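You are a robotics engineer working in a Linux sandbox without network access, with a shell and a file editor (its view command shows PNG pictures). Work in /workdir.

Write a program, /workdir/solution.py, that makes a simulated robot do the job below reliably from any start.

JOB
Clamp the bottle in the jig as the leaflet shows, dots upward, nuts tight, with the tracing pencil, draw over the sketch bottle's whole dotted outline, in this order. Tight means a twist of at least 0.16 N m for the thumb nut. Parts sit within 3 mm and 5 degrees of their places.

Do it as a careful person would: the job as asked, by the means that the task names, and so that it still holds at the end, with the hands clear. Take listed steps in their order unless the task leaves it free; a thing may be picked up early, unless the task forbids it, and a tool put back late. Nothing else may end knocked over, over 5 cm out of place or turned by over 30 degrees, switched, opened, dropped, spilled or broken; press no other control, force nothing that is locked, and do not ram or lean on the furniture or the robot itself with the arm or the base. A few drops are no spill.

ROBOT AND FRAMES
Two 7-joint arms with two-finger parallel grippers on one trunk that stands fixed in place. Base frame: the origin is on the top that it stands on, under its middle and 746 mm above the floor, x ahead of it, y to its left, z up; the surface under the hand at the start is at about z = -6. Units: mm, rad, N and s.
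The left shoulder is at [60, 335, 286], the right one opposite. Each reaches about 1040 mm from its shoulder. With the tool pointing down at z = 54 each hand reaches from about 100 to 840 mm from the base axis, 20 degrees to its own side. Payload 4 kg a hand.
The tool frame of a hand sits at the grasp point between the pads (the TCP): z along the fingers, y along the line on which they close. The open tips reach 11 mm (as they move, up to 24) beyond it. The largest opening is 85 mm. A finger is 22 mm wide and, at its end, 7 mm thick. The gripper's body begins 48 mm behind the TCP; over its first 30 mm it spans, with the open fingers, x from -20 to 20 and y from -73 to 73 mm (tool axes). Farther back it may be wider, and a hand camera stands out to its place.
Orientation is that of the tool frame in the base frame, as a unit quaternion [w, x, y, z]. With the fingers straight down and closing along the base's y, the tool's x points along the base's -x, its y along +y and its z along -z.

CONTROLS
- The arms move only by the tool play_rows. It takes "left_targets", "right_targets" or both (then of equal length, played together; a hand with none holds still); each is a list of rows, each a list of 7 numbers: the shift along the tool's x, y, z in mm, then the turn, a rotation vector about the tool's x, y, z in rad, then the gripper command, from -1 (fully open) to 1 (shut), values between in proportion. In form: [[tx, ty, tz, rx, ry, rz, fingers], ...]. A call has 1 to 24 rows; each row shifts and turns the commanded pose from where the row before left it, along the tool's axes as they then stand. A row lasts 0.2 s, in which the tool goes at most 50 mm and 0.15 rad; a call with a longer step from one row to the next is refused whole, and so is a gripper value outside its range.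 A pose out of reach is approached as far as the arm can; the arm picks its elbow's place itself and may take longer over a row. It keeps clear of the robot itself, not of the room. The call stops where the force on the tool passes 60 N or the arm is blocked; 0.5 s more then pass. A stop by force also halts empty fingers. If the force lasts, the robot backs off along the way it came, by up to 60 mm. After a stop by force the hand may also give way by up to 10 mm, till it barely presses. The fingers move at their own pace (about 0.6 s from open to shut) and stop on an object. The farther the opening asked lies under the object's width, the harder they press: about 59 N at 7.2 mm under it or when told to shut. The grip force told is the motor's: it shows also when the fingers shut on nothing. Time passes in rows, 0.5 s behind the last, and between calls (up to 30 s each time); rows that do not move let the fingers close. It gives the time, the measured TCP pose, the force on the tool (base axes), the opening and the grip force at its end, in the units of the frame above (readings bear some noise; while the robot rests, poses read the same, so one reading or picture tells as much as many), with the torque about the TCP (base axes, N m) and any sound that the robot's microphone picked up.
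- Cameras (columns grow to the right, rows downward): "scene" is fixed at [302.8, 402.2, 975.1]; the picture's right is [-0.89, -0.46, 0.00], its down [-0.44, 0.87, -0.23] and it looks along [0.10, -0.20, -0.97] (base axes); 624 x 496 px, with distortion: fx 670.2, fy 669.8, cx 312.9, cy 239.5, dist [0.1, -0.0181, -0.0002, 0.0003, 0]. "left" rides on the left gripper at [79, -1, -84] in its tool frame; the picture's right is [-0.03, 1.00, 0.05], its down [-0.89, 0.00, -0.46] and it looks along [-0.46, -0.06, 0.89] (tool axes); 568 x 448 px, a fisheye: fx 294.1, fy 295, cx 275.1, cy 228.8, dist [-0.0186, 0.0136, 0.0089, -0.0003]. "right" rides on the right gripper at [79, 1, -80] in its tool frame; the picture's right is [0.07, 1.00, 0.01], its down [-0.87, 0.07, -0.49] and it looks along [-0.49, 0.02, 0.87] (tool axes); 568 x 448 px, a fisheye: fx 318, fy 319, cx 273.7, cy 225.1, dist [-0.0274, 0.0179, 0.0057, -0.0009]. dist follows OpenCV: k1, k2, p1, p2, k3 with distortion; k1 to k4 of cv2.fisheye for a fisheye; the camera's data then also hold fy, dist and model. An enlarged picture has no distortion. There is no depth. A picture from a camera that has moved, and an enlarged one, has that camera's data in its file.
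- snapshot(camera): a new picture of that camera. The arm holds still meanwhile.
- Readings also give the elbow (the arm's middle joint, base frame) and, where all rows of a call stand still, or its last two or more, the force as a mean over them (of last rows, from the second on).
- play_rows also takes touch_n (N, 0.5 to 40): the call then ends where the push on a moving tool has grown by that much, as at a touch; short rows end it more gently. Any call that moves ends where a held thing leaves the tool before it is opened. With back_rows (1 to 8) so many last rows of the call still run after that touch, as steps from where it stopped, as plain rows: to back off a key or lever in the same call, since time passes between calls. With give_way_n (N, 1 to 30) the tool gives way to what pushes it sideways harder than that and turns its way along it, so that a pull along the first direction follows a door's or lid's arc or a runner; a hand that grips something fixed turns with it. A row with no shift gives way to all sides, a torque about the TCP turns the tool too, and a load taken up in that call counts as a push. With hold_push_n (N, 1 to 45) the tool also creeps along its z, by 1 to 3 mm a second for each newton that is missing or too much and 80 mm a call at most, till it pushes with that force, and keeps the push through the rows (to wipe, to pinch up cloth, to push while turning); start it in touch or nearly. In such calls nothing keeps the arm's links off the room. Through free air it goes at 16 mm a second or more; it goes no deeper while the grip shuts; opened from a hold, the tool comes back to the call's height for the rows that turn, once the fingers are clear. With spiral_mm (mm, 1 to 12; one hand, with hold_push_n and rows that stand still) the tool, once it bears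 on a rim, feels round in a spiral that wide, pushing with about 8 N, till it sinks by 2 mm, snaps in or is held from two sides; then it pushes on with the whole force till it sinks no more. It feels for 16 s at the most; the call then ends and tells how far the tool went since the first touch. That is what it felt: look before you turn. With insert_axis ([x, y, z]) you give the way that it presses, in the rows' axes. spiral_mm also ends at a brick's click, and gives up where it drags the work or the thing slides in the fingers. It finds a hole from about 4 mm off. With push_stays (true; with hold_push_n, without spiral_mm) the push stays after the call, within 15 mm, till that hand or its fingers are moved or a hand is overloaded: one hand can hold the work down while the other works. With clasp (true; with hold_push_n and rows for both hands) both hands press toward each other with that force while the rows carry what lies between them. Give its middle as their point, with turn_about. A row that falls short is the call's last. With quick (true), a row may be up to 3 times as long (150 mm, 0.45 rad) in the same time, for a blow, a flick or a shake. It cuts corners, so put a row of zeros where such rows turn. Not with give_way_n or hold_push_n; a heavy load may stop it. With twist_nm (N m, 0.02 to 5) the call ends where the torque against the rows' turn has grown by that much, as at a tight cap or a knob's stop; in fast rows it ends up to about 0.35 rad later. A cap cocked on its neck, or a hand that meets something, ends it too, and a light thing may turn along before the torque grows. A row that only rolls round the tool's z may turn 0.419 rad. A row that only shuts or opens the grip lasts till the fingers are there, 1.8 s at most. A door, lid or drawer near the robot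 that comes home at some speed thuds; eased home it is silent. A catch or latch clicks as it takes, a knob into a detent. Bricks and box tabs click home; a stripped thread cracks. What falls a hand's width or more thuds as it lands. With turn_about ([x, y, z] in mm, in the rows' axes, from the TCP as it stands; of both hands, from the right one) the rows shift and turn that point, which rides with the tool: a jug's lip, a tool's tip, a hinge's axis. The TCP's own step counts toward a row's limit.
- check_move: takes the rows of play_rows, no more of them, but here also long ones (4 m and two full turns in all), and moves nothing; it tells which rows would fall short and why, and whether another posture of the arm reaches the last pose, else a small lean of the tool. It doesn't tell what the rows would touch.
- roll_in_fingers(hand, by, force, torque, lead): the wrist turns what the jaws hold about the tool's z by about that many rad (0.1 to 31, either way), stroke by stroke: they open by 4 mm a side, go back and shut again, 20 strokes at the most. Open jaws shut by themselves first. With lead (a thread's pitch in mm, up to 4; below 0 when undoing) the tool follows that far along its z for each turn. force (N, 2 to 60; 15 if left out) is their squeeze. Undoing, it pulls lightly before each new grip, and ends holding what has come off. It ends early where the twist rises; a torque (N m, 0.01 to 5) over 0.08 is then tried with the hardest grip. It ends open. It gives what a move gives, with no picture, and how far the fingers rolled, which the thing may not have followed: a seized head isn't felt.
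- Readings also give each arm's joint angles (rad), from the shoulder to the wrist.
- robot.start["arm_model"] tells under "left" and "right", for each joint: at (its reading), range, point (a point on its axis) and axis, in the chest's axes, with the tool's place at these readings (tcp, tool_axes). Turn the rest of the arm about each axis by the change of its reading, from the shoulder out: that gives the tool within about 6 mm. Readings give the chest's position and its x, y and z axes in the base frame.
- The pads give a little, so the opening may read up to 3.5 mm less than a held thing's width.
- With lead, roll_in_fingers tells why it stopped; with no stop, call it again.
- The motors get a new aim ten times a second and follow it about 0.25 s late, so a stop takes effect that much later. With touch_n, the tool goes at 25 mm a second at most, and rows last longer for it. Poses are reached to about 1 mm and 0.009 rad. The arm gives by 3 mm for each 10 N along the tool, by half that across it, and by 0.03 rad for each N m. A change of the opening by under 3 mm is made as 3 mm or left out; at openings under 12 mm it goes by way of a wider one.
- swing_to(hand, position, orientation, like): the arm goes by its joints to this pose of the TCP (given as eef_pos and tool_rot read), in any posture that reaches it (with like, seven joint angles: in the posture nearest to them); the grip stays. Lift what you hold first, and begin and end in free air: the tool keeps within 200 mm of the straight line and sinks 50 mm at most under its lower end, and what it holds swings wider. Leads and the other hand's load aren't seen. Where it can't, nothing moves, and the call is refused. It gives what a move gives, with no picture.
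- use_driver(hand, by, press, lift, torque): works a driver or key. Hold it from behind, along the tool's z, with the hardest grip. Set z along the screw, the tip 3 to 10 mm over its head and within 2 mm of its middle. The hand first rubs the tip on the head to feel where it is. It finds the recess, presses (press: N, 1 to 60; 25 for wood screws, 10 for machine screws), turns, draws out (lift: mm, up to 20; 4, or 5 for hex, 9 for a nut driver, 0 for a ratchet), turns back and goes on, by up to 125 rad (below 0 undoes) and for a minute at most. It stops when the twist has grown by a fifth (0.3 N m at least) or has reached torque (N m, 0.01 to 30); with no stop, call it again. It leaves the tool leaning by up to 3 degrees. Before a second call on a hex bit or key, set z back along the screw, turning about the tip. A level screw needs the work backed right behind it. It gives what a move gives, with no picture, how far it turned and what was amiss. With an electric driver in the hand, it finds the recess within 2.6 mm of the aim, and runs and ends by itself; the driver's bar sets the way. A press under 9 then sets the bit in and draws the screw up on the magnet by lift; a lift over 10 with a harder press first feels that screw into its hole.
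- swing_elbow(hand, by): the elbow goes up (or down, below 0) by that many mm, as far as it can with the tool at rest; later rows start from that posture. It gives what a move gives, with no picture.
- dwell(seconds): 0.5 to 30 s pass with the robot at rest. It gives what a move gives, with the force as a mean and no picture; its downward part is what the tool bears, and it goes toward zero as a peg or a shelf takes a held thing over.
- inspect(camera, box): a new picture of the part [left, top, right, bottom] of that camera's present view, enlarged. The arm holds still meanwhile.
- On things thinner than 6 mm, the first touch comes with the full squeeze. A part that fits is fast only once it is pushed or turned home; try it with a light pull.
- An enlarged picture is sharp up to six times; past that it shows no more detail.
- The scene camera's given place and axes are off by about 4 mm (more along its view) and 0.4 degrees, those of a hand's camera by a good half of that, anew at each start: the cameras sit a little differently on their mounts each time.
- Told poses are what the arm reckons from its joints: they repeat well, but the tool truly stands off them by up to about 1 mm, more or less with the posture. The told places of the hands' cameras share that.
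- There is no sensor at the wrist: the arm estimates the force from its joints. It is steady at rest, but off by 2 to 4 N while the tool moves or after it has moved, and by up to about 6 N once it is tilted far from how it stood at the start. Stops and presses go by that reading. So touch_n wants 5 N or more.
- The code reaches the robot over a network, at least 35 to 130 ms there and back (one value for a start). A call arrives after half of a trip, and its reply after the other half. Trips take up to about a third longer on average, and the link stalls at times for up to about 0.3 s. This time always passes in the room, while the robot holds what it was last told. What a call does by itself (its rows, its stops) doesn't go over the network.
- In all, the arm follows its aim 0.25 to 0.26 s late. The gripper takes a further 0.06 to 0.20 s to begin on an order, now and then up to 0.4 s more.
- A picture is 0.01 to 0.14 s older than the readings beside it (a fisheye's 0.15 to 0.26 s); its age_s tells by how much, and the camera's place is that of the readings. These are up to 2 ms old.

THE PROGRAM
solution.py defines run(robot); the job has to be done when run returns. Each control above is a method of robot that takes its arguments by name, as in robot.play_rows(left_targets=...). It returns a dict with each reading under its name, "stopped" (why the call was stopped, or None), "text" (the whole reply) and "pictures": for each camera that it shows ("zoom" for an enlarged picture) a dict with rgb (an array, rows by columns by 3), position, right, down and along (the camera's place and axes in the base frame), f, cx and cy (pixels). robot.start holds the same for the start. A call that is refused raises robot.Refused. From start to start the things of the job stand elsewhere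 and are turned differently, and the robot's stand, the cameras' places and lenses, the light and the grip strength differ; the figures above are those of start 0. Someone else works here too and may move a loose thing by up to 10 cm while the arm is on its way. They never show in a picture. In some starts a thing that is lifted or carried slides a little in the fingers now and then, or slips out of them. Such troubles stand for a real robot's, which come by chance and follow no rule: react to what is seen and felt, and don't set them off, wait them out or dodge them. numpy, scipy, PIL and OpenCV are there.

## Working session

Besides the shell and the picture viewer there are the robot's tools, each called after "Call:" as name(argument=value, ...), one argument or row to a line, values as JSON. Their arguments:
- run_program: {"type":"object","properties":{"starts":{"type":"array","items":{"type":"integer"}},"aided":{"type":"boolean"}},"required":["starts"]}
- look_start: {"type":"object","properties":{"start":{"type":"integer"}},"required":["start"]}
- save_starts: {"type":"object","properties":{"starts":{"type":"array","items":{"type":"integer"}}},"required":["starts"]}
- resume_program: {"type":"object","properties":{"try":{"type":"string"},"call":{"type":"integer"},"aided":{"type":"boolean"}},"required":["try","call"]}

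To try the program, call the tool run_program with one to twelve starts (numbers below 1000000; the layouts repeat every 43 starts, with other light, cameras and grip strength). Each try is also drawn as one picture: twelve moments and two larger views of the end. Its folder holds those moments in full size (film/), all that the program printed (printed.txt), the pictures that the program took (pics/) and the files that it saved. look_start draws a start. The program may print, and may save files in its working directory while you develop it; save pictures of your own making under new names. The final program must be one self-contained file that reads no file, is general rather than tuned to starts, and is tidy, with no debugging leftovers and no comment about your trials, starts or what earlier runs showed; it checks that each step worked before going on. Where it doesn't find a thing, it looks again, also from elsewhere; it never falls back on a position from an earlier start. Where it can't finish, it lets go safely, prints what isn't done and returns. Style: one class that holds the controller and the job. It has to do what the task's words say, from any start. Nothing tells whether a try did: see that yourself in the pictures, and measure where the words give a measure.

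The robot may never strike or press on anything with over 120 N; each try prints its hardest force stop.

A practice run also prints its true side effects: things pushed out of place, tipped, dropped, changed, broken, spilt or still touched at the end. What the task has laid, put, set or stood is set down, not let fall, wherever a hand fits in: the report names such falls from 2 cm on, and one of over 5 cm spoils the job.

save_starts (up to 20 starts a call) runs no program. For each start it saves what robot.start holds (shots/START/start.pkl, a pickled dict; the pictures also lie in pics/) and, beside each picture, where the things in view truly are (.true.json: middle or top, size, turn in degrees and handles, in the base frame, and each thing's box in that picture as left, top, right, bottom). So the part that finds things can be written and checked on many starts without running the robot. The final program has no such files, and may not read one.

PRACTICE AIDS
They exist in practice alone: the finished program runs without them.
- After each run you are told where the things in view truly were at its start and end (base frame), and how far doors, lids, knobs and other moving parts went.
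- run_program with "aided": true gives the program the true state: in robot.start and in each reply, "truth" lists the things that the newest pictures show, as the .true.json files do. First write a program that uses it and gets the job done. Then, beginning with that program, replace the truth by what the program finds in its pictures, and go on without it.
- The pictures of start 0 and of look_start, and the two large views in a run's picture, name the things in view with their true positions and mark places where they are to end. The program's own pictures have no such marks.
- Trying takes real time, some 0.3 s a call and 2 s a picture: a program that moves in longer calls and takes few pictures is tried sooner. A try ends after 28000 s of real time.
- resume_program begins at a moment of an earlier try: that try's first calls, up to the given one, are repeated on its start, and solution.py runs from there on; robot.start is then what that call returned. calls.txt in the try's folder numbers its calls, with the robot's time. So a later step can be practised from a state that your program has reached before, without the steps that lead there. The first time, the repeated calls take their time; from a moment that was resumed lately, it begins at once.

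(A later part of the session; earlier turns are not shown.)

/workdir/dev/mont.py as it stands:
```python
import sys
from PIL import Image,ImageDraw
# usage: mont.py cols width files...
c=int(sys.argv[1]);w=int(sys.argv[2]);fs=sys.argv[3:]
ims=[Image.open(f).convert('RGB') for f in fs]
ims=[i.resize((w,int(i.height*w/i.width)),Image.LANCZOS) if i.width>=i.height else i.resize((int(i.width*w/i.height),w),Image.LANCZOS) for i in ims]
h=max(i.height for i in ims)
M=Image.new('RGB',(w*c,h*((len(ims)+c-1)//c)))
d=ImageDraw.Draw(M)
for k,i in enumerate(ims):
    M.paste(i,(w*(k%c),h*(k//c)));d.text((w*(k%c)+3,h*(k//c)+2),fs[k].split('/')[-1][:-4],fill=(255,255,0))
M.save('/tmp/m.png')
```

```bash
cd /workdir/dev && python3 show.py 028_start21 -n | sed 's/  */ /g' | cut -c1-230; f=$(python3 show.py 028_start21 -n | grep "# tip pics" | awk '{print $4}'); python3 mont.py 2 560 ../runs/028_start21/skin_1.png ../runs/028_start21/$f
```

```text
5 # sight sketch bottle 0.97 [-0.44 1.02 1.45] [0. 0. 0.03]
7 # sight sketch bottle 0.97 [0.01 0. 0.06] [-0. -0. -0.]
8 # 0 pics/715_zoom.png
8 # tool x in bottle [ 0.38 0.92 -0. ]
12 # tip pics/719_zoom.png [287.76 294.13] [293.75 287.95] [ 0.06 -0.22 71.85] [-0.45 -0.15 71.85]
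31 # probe [57.5 0.5] r -1.88 off [-0.2 -1.5] F -0.6 -0.8 -0.7 -0.7 -0.7 -0.7 -1.0 -1.0 -0.6 -0.7 -0.6 -0.7 -0.9 -0.9 1.1 1.4 2.1 | R -0.4 0.4 0.6 -0.2 0.3 0.7 -0.4 0.2 -0.6 -0.1 0.3 -0.5 -0.0 0.4 0.4 0.8 1.0
31 # tip [ 0.44 -0.2 69.99]
45 # probe [55.9 -6. ] r -0.14 off [ 1. -0.3] F -0.3 -0.4 -0.3 -0.1 -0.3 -0.2 -0.2 -0.2 0.9 0.9 2.5 | R -0.4 0.1 0.5 -0.3 0.3 -0.5 0.1 0.5 0.1 0.5 0.7
61 # probe [ 52.5 -11.5] r -0.19 off [ 0.6 -0.2] F 0.5 0.1 0.1 0.1 0.5 0.1 0.5 0.6 0.3 2.3 2.7 2.7 4.2 | R 0.5 -0.5 0.1 0.4 -0.1 -0.3 0.3 -0.3 0.2 0.6 0.7 1.1 1.4
78 # probe [ 47.3 -15.6] r 0.01 off [ 0.3 -0.1] F 0.6 0.4 0.8 0.4 0.2 0.1 0.3 0.5 1.2 1.8 1.9 2.8 3.0 3.7 | R -0.4 0.2 0.2 0.4 -0.2 0.5 0.7 0.8 0.2 0.6 1.0 1.3 1.7 2.0
97 # probe [ 40.8 -17.7] r -0.21 off [ 0.3 -0.7] F 0.5 0.8 0.4 0.1 0.2 0.2 0.1 -0.0 -0.4 -0.8 -0.7 1.7 2.0 2.4 3.1 4.7 | R 0.2 0.9 0.8 -0.7 -0.1 0.3 0.7 0.2 0.2 0.6 1.2 1.2 1.7 2.1 2.4 2.6
115 # probe [ 33.8 -15.3] r 0.14 off [0.1 0.2] F 1.3 1.7 1.1 0.9 1.0 0.6 0.3 0.3 -0.0 -0.2 2.4 2.9 3.1 2.9 4.3 | R 0.7 1.1 -0.1 0.5 0.9 1.1 0.3 0.9 0.7 1.0 1.2 1.5 1.9 2.3 2.5
130 # probe [26.4 -9.4] r 0.66 off [-0.3 -0.5] F 0.1 -0.2 0.1 0.3 0.1 -1.1 -1.0 -1.0 1.0 1.1 1.4 3.9 | R 0.1 0.5 0.9 0.2 0.5 -0.3 0.2 0.5 0.7 1.1 1.5 1.9
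144 # probe [ 19.4 -11.4] r 0.47 off [0.3 0.2] F 1.8 1.8 0.9 0.6 0.6 0.9 0.8 2.9 3.0 3.7 5.5 | R 0.1 -0.5 -0.5 -0.3 0.2 -0.6 -0.2 0.2 0.6 1.0 1.3
156 # probe [ 13.6 -10.7] r 0.90 off [-0.6 -0.1] F 0.8 0.8 0.9 1.4 1.3 1.9 1.6 1.9 4.0 | R -0.3 0.0 0.4 -0.1 0.3 -0.5 -0.1 0.6 0.9
171 # probe [ 9.3 -6.4] r 0.89 off [ 0.7 -0.4] F -0.4 0.5 0.3 0.6 0.1 0.2 1.6 2.2 0.2 2.7 2.4 5.2 | R 0.6 -0.3 0.3 0.6 -0.3 0.3 0.1 0.6 1.0 1.3 1.8 2.1
185 # probe [ 6.6 -1.6] r 1.16 off [0.5 0.1] F -0.8 -0.7 -0.8 -0.9 -0.6 -0.5 -0.8 1.8 1.8 1.7 4.2 | R -0.6 0.5 -0.4 0.2 0.5 -0.0 0.4 0.8 1.2 1.6 2.0
198 # probe [6.1 3.5] r 1.44 off [ 0.7 -0. ] F -0.9 -1.4 -1.5 -1.5 -1.5 -1.6 -1.7 0.8 0.7 3.8 | R 0.4 -0.2 0.3 0.6 -0.1 0.5 0.9 1.0 1.4 1.8
210 # probe [7.6 8.6] r 1.44 off [0.7 0.3] F -2.0 -1.1 -1.3 -1.3 -1.6 -1.2 -1.2 1.3 1.6 | R 0.9 0.1 0.8 0.3 0.9 0.2 0.8 1.0 1.4
220 # probe [11.2 13.1] r 1.39 off [-0.3 0.1] F -2.2 -2.2 -2.5 -3.0 -2.1 -1.5 1.5 | R 0.4 0.9 0.2 1.0 0.3 0.2 0.6
231 # probe [16.3 16.2] r 1.39 off [ 0.5 -0.3] F -2.5 -2.6 -2.5 -2.6 -2.0 -1.8 -1.7 1.1 | R 0.3 0.8 0.3 0.6 -0.1 0.4 0.8 1.0
243 # probe [22.8 14.3] r 1.26 off [ 0.3 -0.5] F -1.5 -1.7 -1.8 -1.7 -1.8 -1.0 -1.1 -1.2 1.2 | R 0.1 0.5 -0.0 0.6 1.0 0.7 0.4 0.9 1.3
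258 # probe [30. 16.2] r 1.20 off [ 0.6 -0.1] F -1.2 -1.1 -1.1 -1.1 -1.9 -1.7 -1.3 0.5 0.5 1.0 1.0 4.0 | R -0.5 0.1 0.4 0.9 0.2 0.2 0.6 0.9 1.4 1.5 2.0 2.4
271 # probe [37.2 21.9] r 1.12 off [ 0.8 -0. ] F -2.1 -1.7 -1.7 -1.5 -2.0 -2.1 -2.0 0.7 0.8 1.1 | R 0.1 -0.6 -0.2 -0.4 -0.3 0.2 0.6 0.8 1.2 1.5
284 # probe [44.3 21.4] r 0.79 off [ 0.3 -0. ] F -2.3 -2.5 -1.7 -1.8 -1.6 -2.1 -0.6 -0.1 -0.2 1.2 | R -0.2 0.4 -0.5 -0.0 0.4 -0.5 -0.2 0.2 0.6 1.2
302 # probe [50.1 18.2] r 0.23 off [0.7 0.6] F -1.0 -0.9 -1.1 -1.1 -0.9 -1.0 -1.0 -0.7 -1.0 -0.7 0.8 0.8 0.7 0.6 4.0 | R -0.2 0.3 -0.1 0.3 -0.1 0.3 0.7 0.2 0.7 1.1 1.2 1.5 1.9 2.3 2.6
319 # probe [54.3 13.4] r 0.20 off [0.7 0.2] F -1.4 -1.4 -1.4 -2.6 -2.8 -1.9 -2.1 -1.9 -2.0 -1.7 -1.8 1.0 1.0 2.0 | R -0.2 0.3 0.7 0.5 1.1 -0.2 0.3 0.7 1.1 0.8 1.2 1.3 1.8 2.2
334 # probe [57. 7.1] r -0.03 off [-0.1 -0.1] F -1.7 -1.9 -0.3 -0.1 -1.8 -1.8 -1.6 -0.9 -0.9 -0.9 1.0 1.7 | R -0.1 0.5 0.0 0.5 -0.3 0.2 0.6 -0.2 0.3 0.7 0.9 1.2
339 # sight sketch bottle 0.99 [-2.22 -0.23 -0.12] [-0. -0. -0.14]
341 # sight sketch bottle 0.99 [-0.03 0.01 -0.07] [0. 0. 0.]
342 # 1 pics/1053_zoom.png
343 # saved tip.pkl
```

View /tmp/m.png

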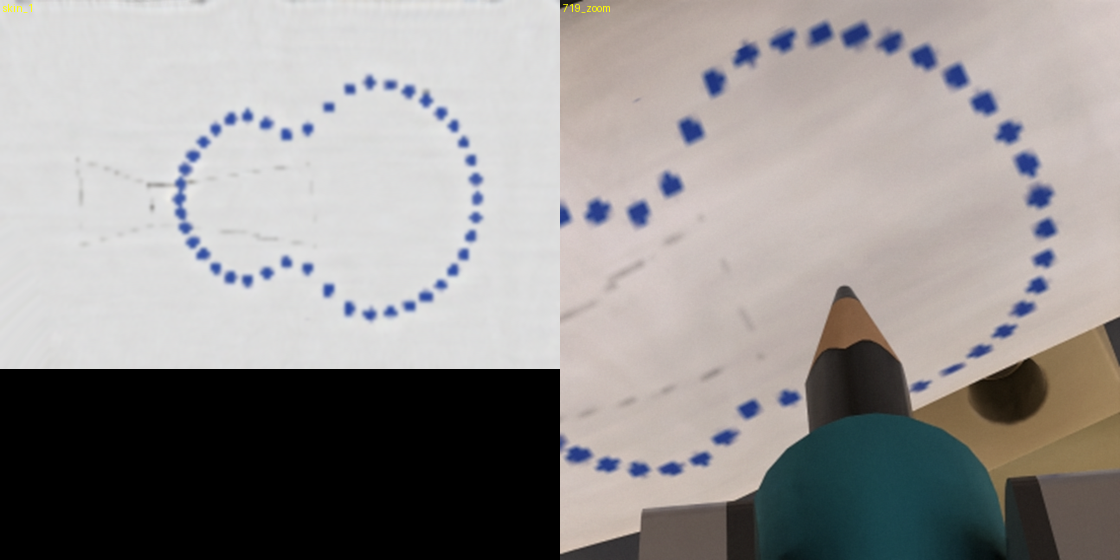

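```bash
cd /workdir && wc -l src/* dev/*.py && cat src/a_geometry.py src/b_shapes.py
```

```text
   136 src/a_geometry.py
   219 src/b_shapes.py
   124 src/c_fit.py
    55 src/d1_dots.py
   178 src/e_arm.py
   123 src/f_robot.py
   213 src/g_plan.py
    90 src/h_look.py
   213 src/i_job.py
    71 dev/base0.py
    42 dev/exp_head.py
    65 dev/kin.py
    34 dev/lay.py
    12 dev/mont.py
    26 dev/offplan.py
    24 dev/parfit.py
    16 dev/rel.py
    17 dev/roll.py
    27 dev/show.py
    27 dev/spy.py
    18 dev/t.py
     8 dev/t_hold.py
     9 dev/timing.py
    15 dev/top.py
    12 dev/track.py
    44 dev/vz.py
    26 dev/x_draw.py
    30 dev/x_fine.py
    14 dev/x_job.py
    29 dev/x_multi.py
    19 dev/x_nut.py
    11 dev/x_room.py
    18 dev/x_settle.py
    31 dev/x_survey.py
  1996 total
"""Builds the sketching jig, clamps the bottle in it and traces the bottle's dotted outline.

Lengths are in mm and angles in rad. A pose is a 4 x 4 matrix in the base frame.
"""
import itertools
from functools import lru_cache

import cv2
import numpy as np
from scipy import ndimage
from scipy.sparse.csgraph import connected_components
from scipy.spatial import ConvexHull, cKDTree
from scipy.spatial.distance import cdist
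from scipy.spatial.transform import Rotation

HANDS = ("left", "right")
X, Y, Z = np.eye(3)


def other(hand):
    return HANDS[hand == "left"]


# ---------------------------------------------------------------- poses and cameras

def shift(x=0.0, y=0.0, z=0.0):
    pose = np.eye(4)
    pose[:3, 3] = x, y, z
    return pose


def turn(vector):
    pose = np.eye(4)
    pose[:3, :3] = Rotation.from_rotvec(vector).as_matrix()
    return pose


def flat_pose(x, y, z, yaw):
    return shift(x, y, z) @ turn(yaw * Z)


def pointing_down(x, y, z, yaw):
    """A tool pose with the fingers down and the camera's side toward yaw."""
    return flat_pose(x, y, z, yaw) @ turn(np.pi * X)


def wrapped(angle):
    return (angle + np.pi) % (2 * np.pi) - np.pi


def inverse(pose):
    return np.linalg.inv(pose)


def carried(pose, points):
    return np.asarray(points, float) @ pose[:3, :3].T + pose[:3, 3]


def yaw_of(pose):
    return np.arctan2(pose[1, 0], pose[0, 0])


def level(pose):
    """The frame at a pose's place that has its yaw and no tilt."""
    return flat_pose(*pose[:3, 3], yaw_of(pose))


def rotation_vector(pose):
    return Rotation.from_matrix(pose[:3, :3]).as_rotvec()


def gap(a, b):
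    """Distance and angle between two poses."""
    return norm(a[:3, 3] - b[:3, 3]), norm(rotation_vector(inverse(a) @ b))


def norm(v):
    return np.linalg.norm(v, axis=-1)


def unit(v):
    return v / (norm(v)[..., None] + 1e-12)


def nudged(pose, frame, twist):
    """The pose after a shift and a turn given in the axes, and about the origin, of frame."""
    return frame @ shift(*twist[:3]) @ turn(twist[3:]) @ inverse(frame) @ pose


def told_camera_pose(picture):
    pose = shift(*picture["position"])
    axes = np.column_stack([picture["right"], picture["down"], picture["along"]])
    pose[:3, :3] = Rotation.from_matrix(axes).as_matrix()
    return pose


def project(view, points):
    """Pixels of base-frame points in a view (a picture that carries its camera's pose)."""
    p = (points - view["pose"][:3, 3]) @ view["pose"][:3, :3]
    k = view.get("dist")
    if view.get("model") == "fisheye":
        r = norm(p[..., :2]) + 1e-9
        t = np.minimum(np.arctan2(r, p[..., 2]), 1.6)
        t2 = t * t
        xy = p[..., :2] * (t * (1 + t2 * (k[0] + t2 * (k[1] + t2 * (k[2] + t2 * k[3])))) / r)[..., None]
    else:
        xy = np.clip(p[..., :2] / np.maximum(p[..., 2:], 1e-3), -20, 20)
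        if k is not None:
            r2 = np.minimum((xy * xy).sum(-1, keepdims=True), 1.5)
            xy = xy * (1 + r2 * (k[0] + r2 * (k[1] + r2 * k[4])))
    return xy * [view["f"], view.get("fy", view["f"])] + [view["cx"], view["cy"]]


def in_picture(view, pixels, margin=2):
    height, width = view["rgb"].shape[:2]
    return ((pixels > margin) & (pixels < [width - 1 - margin, height - 1 - margin])).all(-1)


def sight_lines(view, pixels):
    """Unit rays through pixels of an undistorted view."""
    xy = (np.asarray(pixels, float) - [view["cx"], view["cy"]]) / view["f"]
    return unit(np.concatenate([xy, np.ones_like(xy[..., :1])], -1)) @ view["pose"][:3, :3].T


def sample(image, pixels):
    pixels = pixels.astype(np.float32)
    return cv2.remap(image, pixels[..., 0], pixels[..., 1], cv2.INTER_LINEAR, borderMode=cv2.BORDER_REPLICATE)


def tones(view, blur):
    """The smoothed logarithm of a view's colours, in which contrast doesn't depend on the light."""
    blur = round(float(2 ** (round(2 * np.log2(max(blur, 0.7))) / 2)), 2)
    store = view.setdefault("tones", {})
    if blur not in store:
        store[blur] = np.log(cv2.GaussianBlur(view["rgb"].astype(np.float32), (0, 0), blur) + 30)
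    return store[blur]


# ---------------------------------------------------------------- shapes of the kit and of the hand
# A shape has sampled edges, round surfaces whose silhouette depends on the eye, and convex solids.
# Its frame lies under its middle, with x along its length.

JIG, BELLY_CHOCK, NECK_CHOCK, BAR = "jig base", "belly chock", "neck chock", "clamp bar"
BOTTLE, REST, PENCIL, PENCIL_BLOCK = "sketch bottle", "bottle rest", "tracing pencil", "pencil block"
NUTS, LEAFLET = ("first thumb nut", "second thumb nut"), "leaflet"
NUT_SIDES = dict(zip(NUTS, (1, -1)))
HOLDERS = {BOTTLE: REST, PENCIL: PENCIL_BLOCK}

HOLE_OFFSET = 37.0
PLATE_END, PLATE_SIDE, PLATE_TOP, PEG_TOP, STUD_TOP = 115.0, 60.0, 20.0, 42.2, 100.2
PEG_X, STUD_X, STOP_X = 44.0, -65.0, 83.5
NUT_HEIGHT, BLOCK_HEIGHT, PENCIL_IN_BLOCK, BOTTLE_IN_REST = 14.0, 46.0, 12.0, 38.5
BOTTLE_IN_JIG, BAR_IN_JIG, NUT_IN_JIG, THREAD_TOP = 60.5, 60.5, 84.3, 90.5
LEAD, TIGHT, HOLD_RISE = 1.0, 0.16, 90.0
TUCKED = (170.0, 450.0)
# The bottle's frame lies on its axis, with x toward its bottom and z toward the dots.
BOTTLE_NECK = [(-82.7, 0), (-82.7, 14.1), (-80.7, 14.8), (-76, 14.4), (-50, 14.9)]
BOTTLE_BODY = [(-50, 14.9), (-47, 17.7), (-42.5, 19.1), (-5, 23.9), (10, 26.2), (20, 26.2), (32, 25.9), (58, 25.9),
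               (68, 26.2), (74, 25.9), (78.5, 24.5), (81.5, 19), (82, 14), (82, 0)]
PAD_LENGTH, PAD_WIDTH, PAD_THICKNESS = 37.5, 22.0, 7.0
HAND_CORNERS = [(x, side * y, z) for x, y, z in ((102, 17, -76), (20, 70, -66), (-20, 70, -66)) for side in (-1, 1)]


def hull(points):
    return np.unique(ConvexHull(np.asarray(points, float)).equations.round(5), axis=0)


def segment(a, b, spacing=1.5):
    a, b = np.asarray(a, float), np.asarray(b, float)
    count = int(np.clip(norm(b - a) / spacing, 2, 60))
    inset = min(1.5 / norm(b - a), 0.3)
    points = a + np.outer(np.linspace(inset, 1 - inset, count), b - a)
    return np.hstack([points, np.tile(unit(b - a), (count, 1))])


def circle(centre, radius, count):
    angles = np.linspace(0, 2 * np.pi, count, endpoint=False)
    out = np.outer(np.cos(angles), X) + np.outer(np.sin(angles), Y)
    return np.hstack([centre + radius * out, np.cross(Z, out)])


def prism(profile, near, far, pieces=None, spacing=1.5):
    """A polygon in x and z, drawn out along y; pieces are its convex parts."""
    edges = []
    for (x0, z0), (x1, z1) in zip(profile, profile[1:] + profile[:1]):
        edges += [segment((x0, y, z0), (x1, y, z1), spacing) for y in (near, far)]
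        edges.append(segment((x0, near, z0), (x0, far, z0), spacing))
    solids = [hull([(x, y, z) for x, z in piece for y in (near, far)]) for piece in pieces or [profile]]
    return dict(edges=edges, solids=solids)


def block(x0, x1, y0, y1, z0, z1, spacing=1.5):
    return prism([(x0, z0), (x1, z0), (x1, z1), (x0, z1)], y0, y1, spacing=spacing)


def lathe(frame, profile, spacing=1.5):
    """A round body along the z of frame; profile lists heights and radii, from bottom to top."""
    heights, radii = np.transpose(profile)
    at = np.arange(heights[0] + spacing / 2, heights[-1], spacing)
    slope = (np.interp(at + 0.1, heights, radii) - np.interp(at - 0.1, heights, radii)) / 0.2
    creases = []
    for below, (height, radius), above in zip(profile, profile[1:], profile[2:]):
        ring = circle(height * Z, radius, max(12, int(2 * np.pi * radius / spacing)))
        out = np.cross(ring[:, 3:], Z)
        normals = [(height - below[0]) * out - (radius - below[1]) * Z, (above[0] - height) * out - (above[1] - radius) * Z]
        creases.append(np.stack([carried(frame, ring[:, :3]), *[v @ frame[:3, :3].T for v in (ring[:, 3:], *normals)]], 1))
    skin = np.vstack([circle(h * Z, r, 12)[:, :3] for h, r in profile])
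    return dict(rounds=[(frame, at, np.interp(at, heights, radii), slope)], creases=creases,
                solids=[hull(carried(frame, skin))], skin=[carried(frame, skin)])


def rims(*circles):
    return dict(edges=[circle(*c) for c in circles])


def assemble(*pieces, radius=50.0, vague=0.25):
    """One shape of several pieces; vague is how closely, in mm, real edges follow it."""
    def joined(key):
        return [item for piece in pieces for item in piece.get(key, [])]

    edges = np.vstack([np.zeros((0, 6)), *joined("edges")])
    return dict(edges=edges, creases=np.vstack([np.zeros((0, 4, 3)), *joined("creases")]), rounds=joined("rounds"),
                solids=joined("solids"), skin=np.vstack([edges[::3, :3], *joined("skin")]), radius=radius, vague=vague)


def notched_block(width, height, mouth, depth, bore, notch_up):
    """A chock or the clamp bar: a block with a V notch and a hole at each end."""
    floor, level = mouth - depth, height - depth
    half = [(46, 0), (46, height), (mouth, height), (floor, level)]
    profile = half + [(-x, z) for x, z in reversed(half)]
    pieces = [[(-46, 0), (46, 0), (46, level), (-46, level)], half + [(floor, 0)],
              [(-x, z) for x, z in half + [(floor, 0)]]]
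    if not notch_up:
        profile, *pieces = [[(x, height - z) for x, z in p] for p in (profile, *pieces)]
    holes = rims(*[((x, 0, height), bore / 2, 30) for x in (-HOLE_OFFSET, HOLE_OFFSET)])
    return dict(assemble(prism(profile, -width / 2, width / 2, pieces), holes), width=width, height=height)


def pin_pair(x, top, radius):
    """The pegs or the studs, as pieces."""
    profile = [(PLATE_TOP, radius), (top - 2, radius), (top, 0.68 * radius), (top, 0)]
    return [lathe(shift(x, y), profile, (top - PLATE_TOP) / 30) for y in (-HOLE_OFFSET, HOLE_OFFSET)] + [
        rims(*[((x, y, z), r, 20) for y in (-HOLE_OFFSET, HOLE_OFFSET) for z, r in profile[::2]])]


def jig_shape():
    return assemble(block(-PLATE_END, PLATE_END, -PLATE_SIDE, PLATE_SIDE, 4, PLATE_TOP - 0.8, 4),
                    block(STOP_X, 95.5, -20, 20, PLATE_TOP, 55.7),
                    *pin_pair(PEG_X, PEG_TOP, 4), *pin_pair(STUD_X, STUD_TOP, 3), radius=130.0)


def tip_reach(opening):
    """How far the finger tips reach beyond the TCP."""
    return np.sqrt(57.15 ** 2 - (opening / 2 - 5.2) ** 2) - 32.7


@lru_cache(maxsize=None)
def hand_solids(opening):
    """Convex parts of the hand in the tool frame: pads, fingers, links and palm, then what lies behind the lens."""
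    tip, pad = tip_reach(opening), opening / 2

    def part(x0, x1, section):
        return hull([(x, y, z) for x in (x0, x1) for y, z in section])

    def pair(half, section):
        return [part(-half, half, [(side * y, z) for y, z in section]) for side in (-1, 1)]

    def box(y0, y1, z0, z1):
        return list(itertools.product((y0, y1), (z0, z1)))

    return (pair(PAD_WIDTH / 2, box(pad, pad + PAD_THICKNESS, tip - PAD_LENGTH, tip))
            + pair(8, box(pad + PAD_THICKNESS, pad + 14.5, tip - 42, tip - 6))
            + pair(20, [(pad + 1, tip - 40), (pad + 8, tip - 37.5), (pad + 30, tip - 45), (pad + 34, tip - 53),
                        (70, tip - 92), (68, tip - 106), (35, -100), (6, -82)])
            + [part(-20, 20, [(-22, -48), (22, -48), (-43, -80), (43, -80)]),
               part(-38, 38, box(-43, 43, -160, -78)), part(-62, 0, box(-21, 21, -128, -86)),
               part(40, 102, box(-17, 17, -125, -76)), part(0, 82, box(-46, 46, -180, -136)),
               part(-44, 44, box(-44, 44, -350, -160))])


@lru_cache(maxsize=None)
def pressing_poses():
    """Tool poses in the jig's frame, with costs, in which the shut fingers' tips rest on a free spot of the base."""
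    tips = [(sx * PAD_WIDTH / 2, sy * PAD_THICKNESS, tip_reach(0)) for sx in (-1, 1) for sy in (-1, 1)]
    leans = [0 * Z] + [lean * carried(turn(a * Z), X) for lean in (0.4, 0.75, 1.05) for a in np.arange(10) * np.pi / 5]
    poses = []
    for lean, spin in itertools.product(leans, np.arange(4) * np.pi / 2):
        tool = turn(lean) @ pointing_down(0, 0, 0, spin)
        corners = carried(tool, tips)
        tool = shift(*-corners[corners[:, 2] < corners[:, 2].min() + 1].mean(0)) @ tool
        poses += [(20 * norm(lean) ** 2, shift(x, side * 45, PLATE_TOP) @ tool)
                  for x in (92, -18, -96) for side in (-1, 1) if side * tool[1, 2] < 0.3]
    return poses


def pads_shape(front=10.0, tip=9.0, length=35.0, inner=44.8, outer=49.95):
    """The light strips on the open pads that the hand's camera looks at."""
    edges = []
    for y0, y1 in ((inner, outer), (-inner, -outer)):
        edges += [segment((front, y, tip - length), (front, y, tip - 6), 1.0) for y in (y0, y1)]
        edges += [segment((front, y0, z), (front, y1, z), 0.4) for z in (tip - length, tip)]
    return assemble(dict(edges=edges), vague=0.15)


def pencil_shape(low=34.5, high=73.0, end=110.5, sleeve=8.4, body=3.8, cone=16.0):
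    """Its frame lies at its tip, with z along it."""
    return assemble(lathe(np.eye(4), [(0, 0), (0, 0.5), (cone, body), (low, body)], 1.0),
                    lathe(np.eye(4), [(low, body), (low, sleeve), (high, sleeve)], 1.0), rims((high * Z, sleeve, 50)),
                    lathe(np.eye(4), [(high, body), (end, body), (113, 0)], 1.0), radius=60.0)


def rest_shape():
    """The bottle's rest, in the frame of the bottle that lies in it."""
    return assemble(block(-84, 66, -36, 36, -BOTTLE_IN_REST, -33), block(-76, -58, -36, 36, -33, -5),
                    block(36, 60, -36, 36, -33, -12))


def leaflet_shape():
    """The most room that the leaflet and its prop take; the frame lies at the middle of its foot, y pointing back."""
    slices = [segment((x, 0, 0), (x, 145, 290), 5) for x in np.linspace(-232, 232, 20)]
    slices += [segment((x, 145, 290), (x, 215, 0), 5) for x in (-232, 0, 232)]
    return assemble(dict(edges=[*slices, segment((-232, 145, 290), (232, 145, 290), 5)]))


def gripped(shape, width, tips, spins=2, offsets=(0,), rolls=(0,)):
    """A shape with the ways to take it: its width between the pads, and the height of the finger tips on it.

    A grip is a tool pose in the shape's frame with a cost, which is least for a plain one.
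    """
    grips = []
    for lean, roll, along, spin in itertools.product((0, 0.15, -0.15, 0.3, -0.3, 0.45, -0.45), rolls, offsets, range(spins)):
        pose = (turn(roll * X) @ flat_pose(along, 0, tips + 0.4 * PAD_WIDTH * abs(lean), 2 * np.pi * spin / spins)
                @ turn(lean * Y) @ pointing_down(0, 0, tip_reach(width), 0))
        grips.append((40 * np.hypot(lean, roll) + 0.25 * abs(along - offsets[0]), pose))
    return dict(shape, width=width, grips=sorted(grips, key=lambda grip: grip[0]))


def nut_shape():
    return assemble(lathe(np.eye(4), [(4, 11.8), (NUT_HEIGHT, 11.8)]),
                    rims((NUT_HEIGHT * Z, 11.6, 70), (4 * Z, 11.7, 50), (NUT_HEIGHT * Z, 3.8, 40)), radius=12.0)


SHAPES = {
    JIG: jig_shape(),
    BELLY_CHOCK: gripped(notched_block(24, 30, 26.8, 21.7, 8.7, True), 24, 4, offsets=(0, -16, 16)),
    NECK_CHOCK: gripped(notched_block(22, 40, 21.5, 18, 6.8, True), 22, 13, offsets=(0, -16, 16)),
    BAR: gripped(notched_block(22, 24, 21.5, 17, 7.0, False), 22, 15, offsets=(0, -16, 16)),
    BOTTLE: gripped(assemble(*[lathe(turn(np.pi / 2 * Y), part) for part in (BOTTLE_NECK, BOTTLE_BODY)],
                             radius=85.0, vague=0.4), 52, -15, offsets=(12, 0), rolls=(0, -0.2, 0.2, -0.4, 0.4)),
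    PENCIL: gripped(pencil_shape(), 17, 47, spins=16),
    **dict.fromkeys(NUTS, gripped(nut_shape(), 24, 3.5, spins=16)),
    PENCIL_BLOCK: assemble(block(-25, 25, -25, 25, 0, BLOCK_HEIGHT), radius=35.0),
    REST: rest_shape(),
    LEAFLET: leaflet_shape(),
}
```

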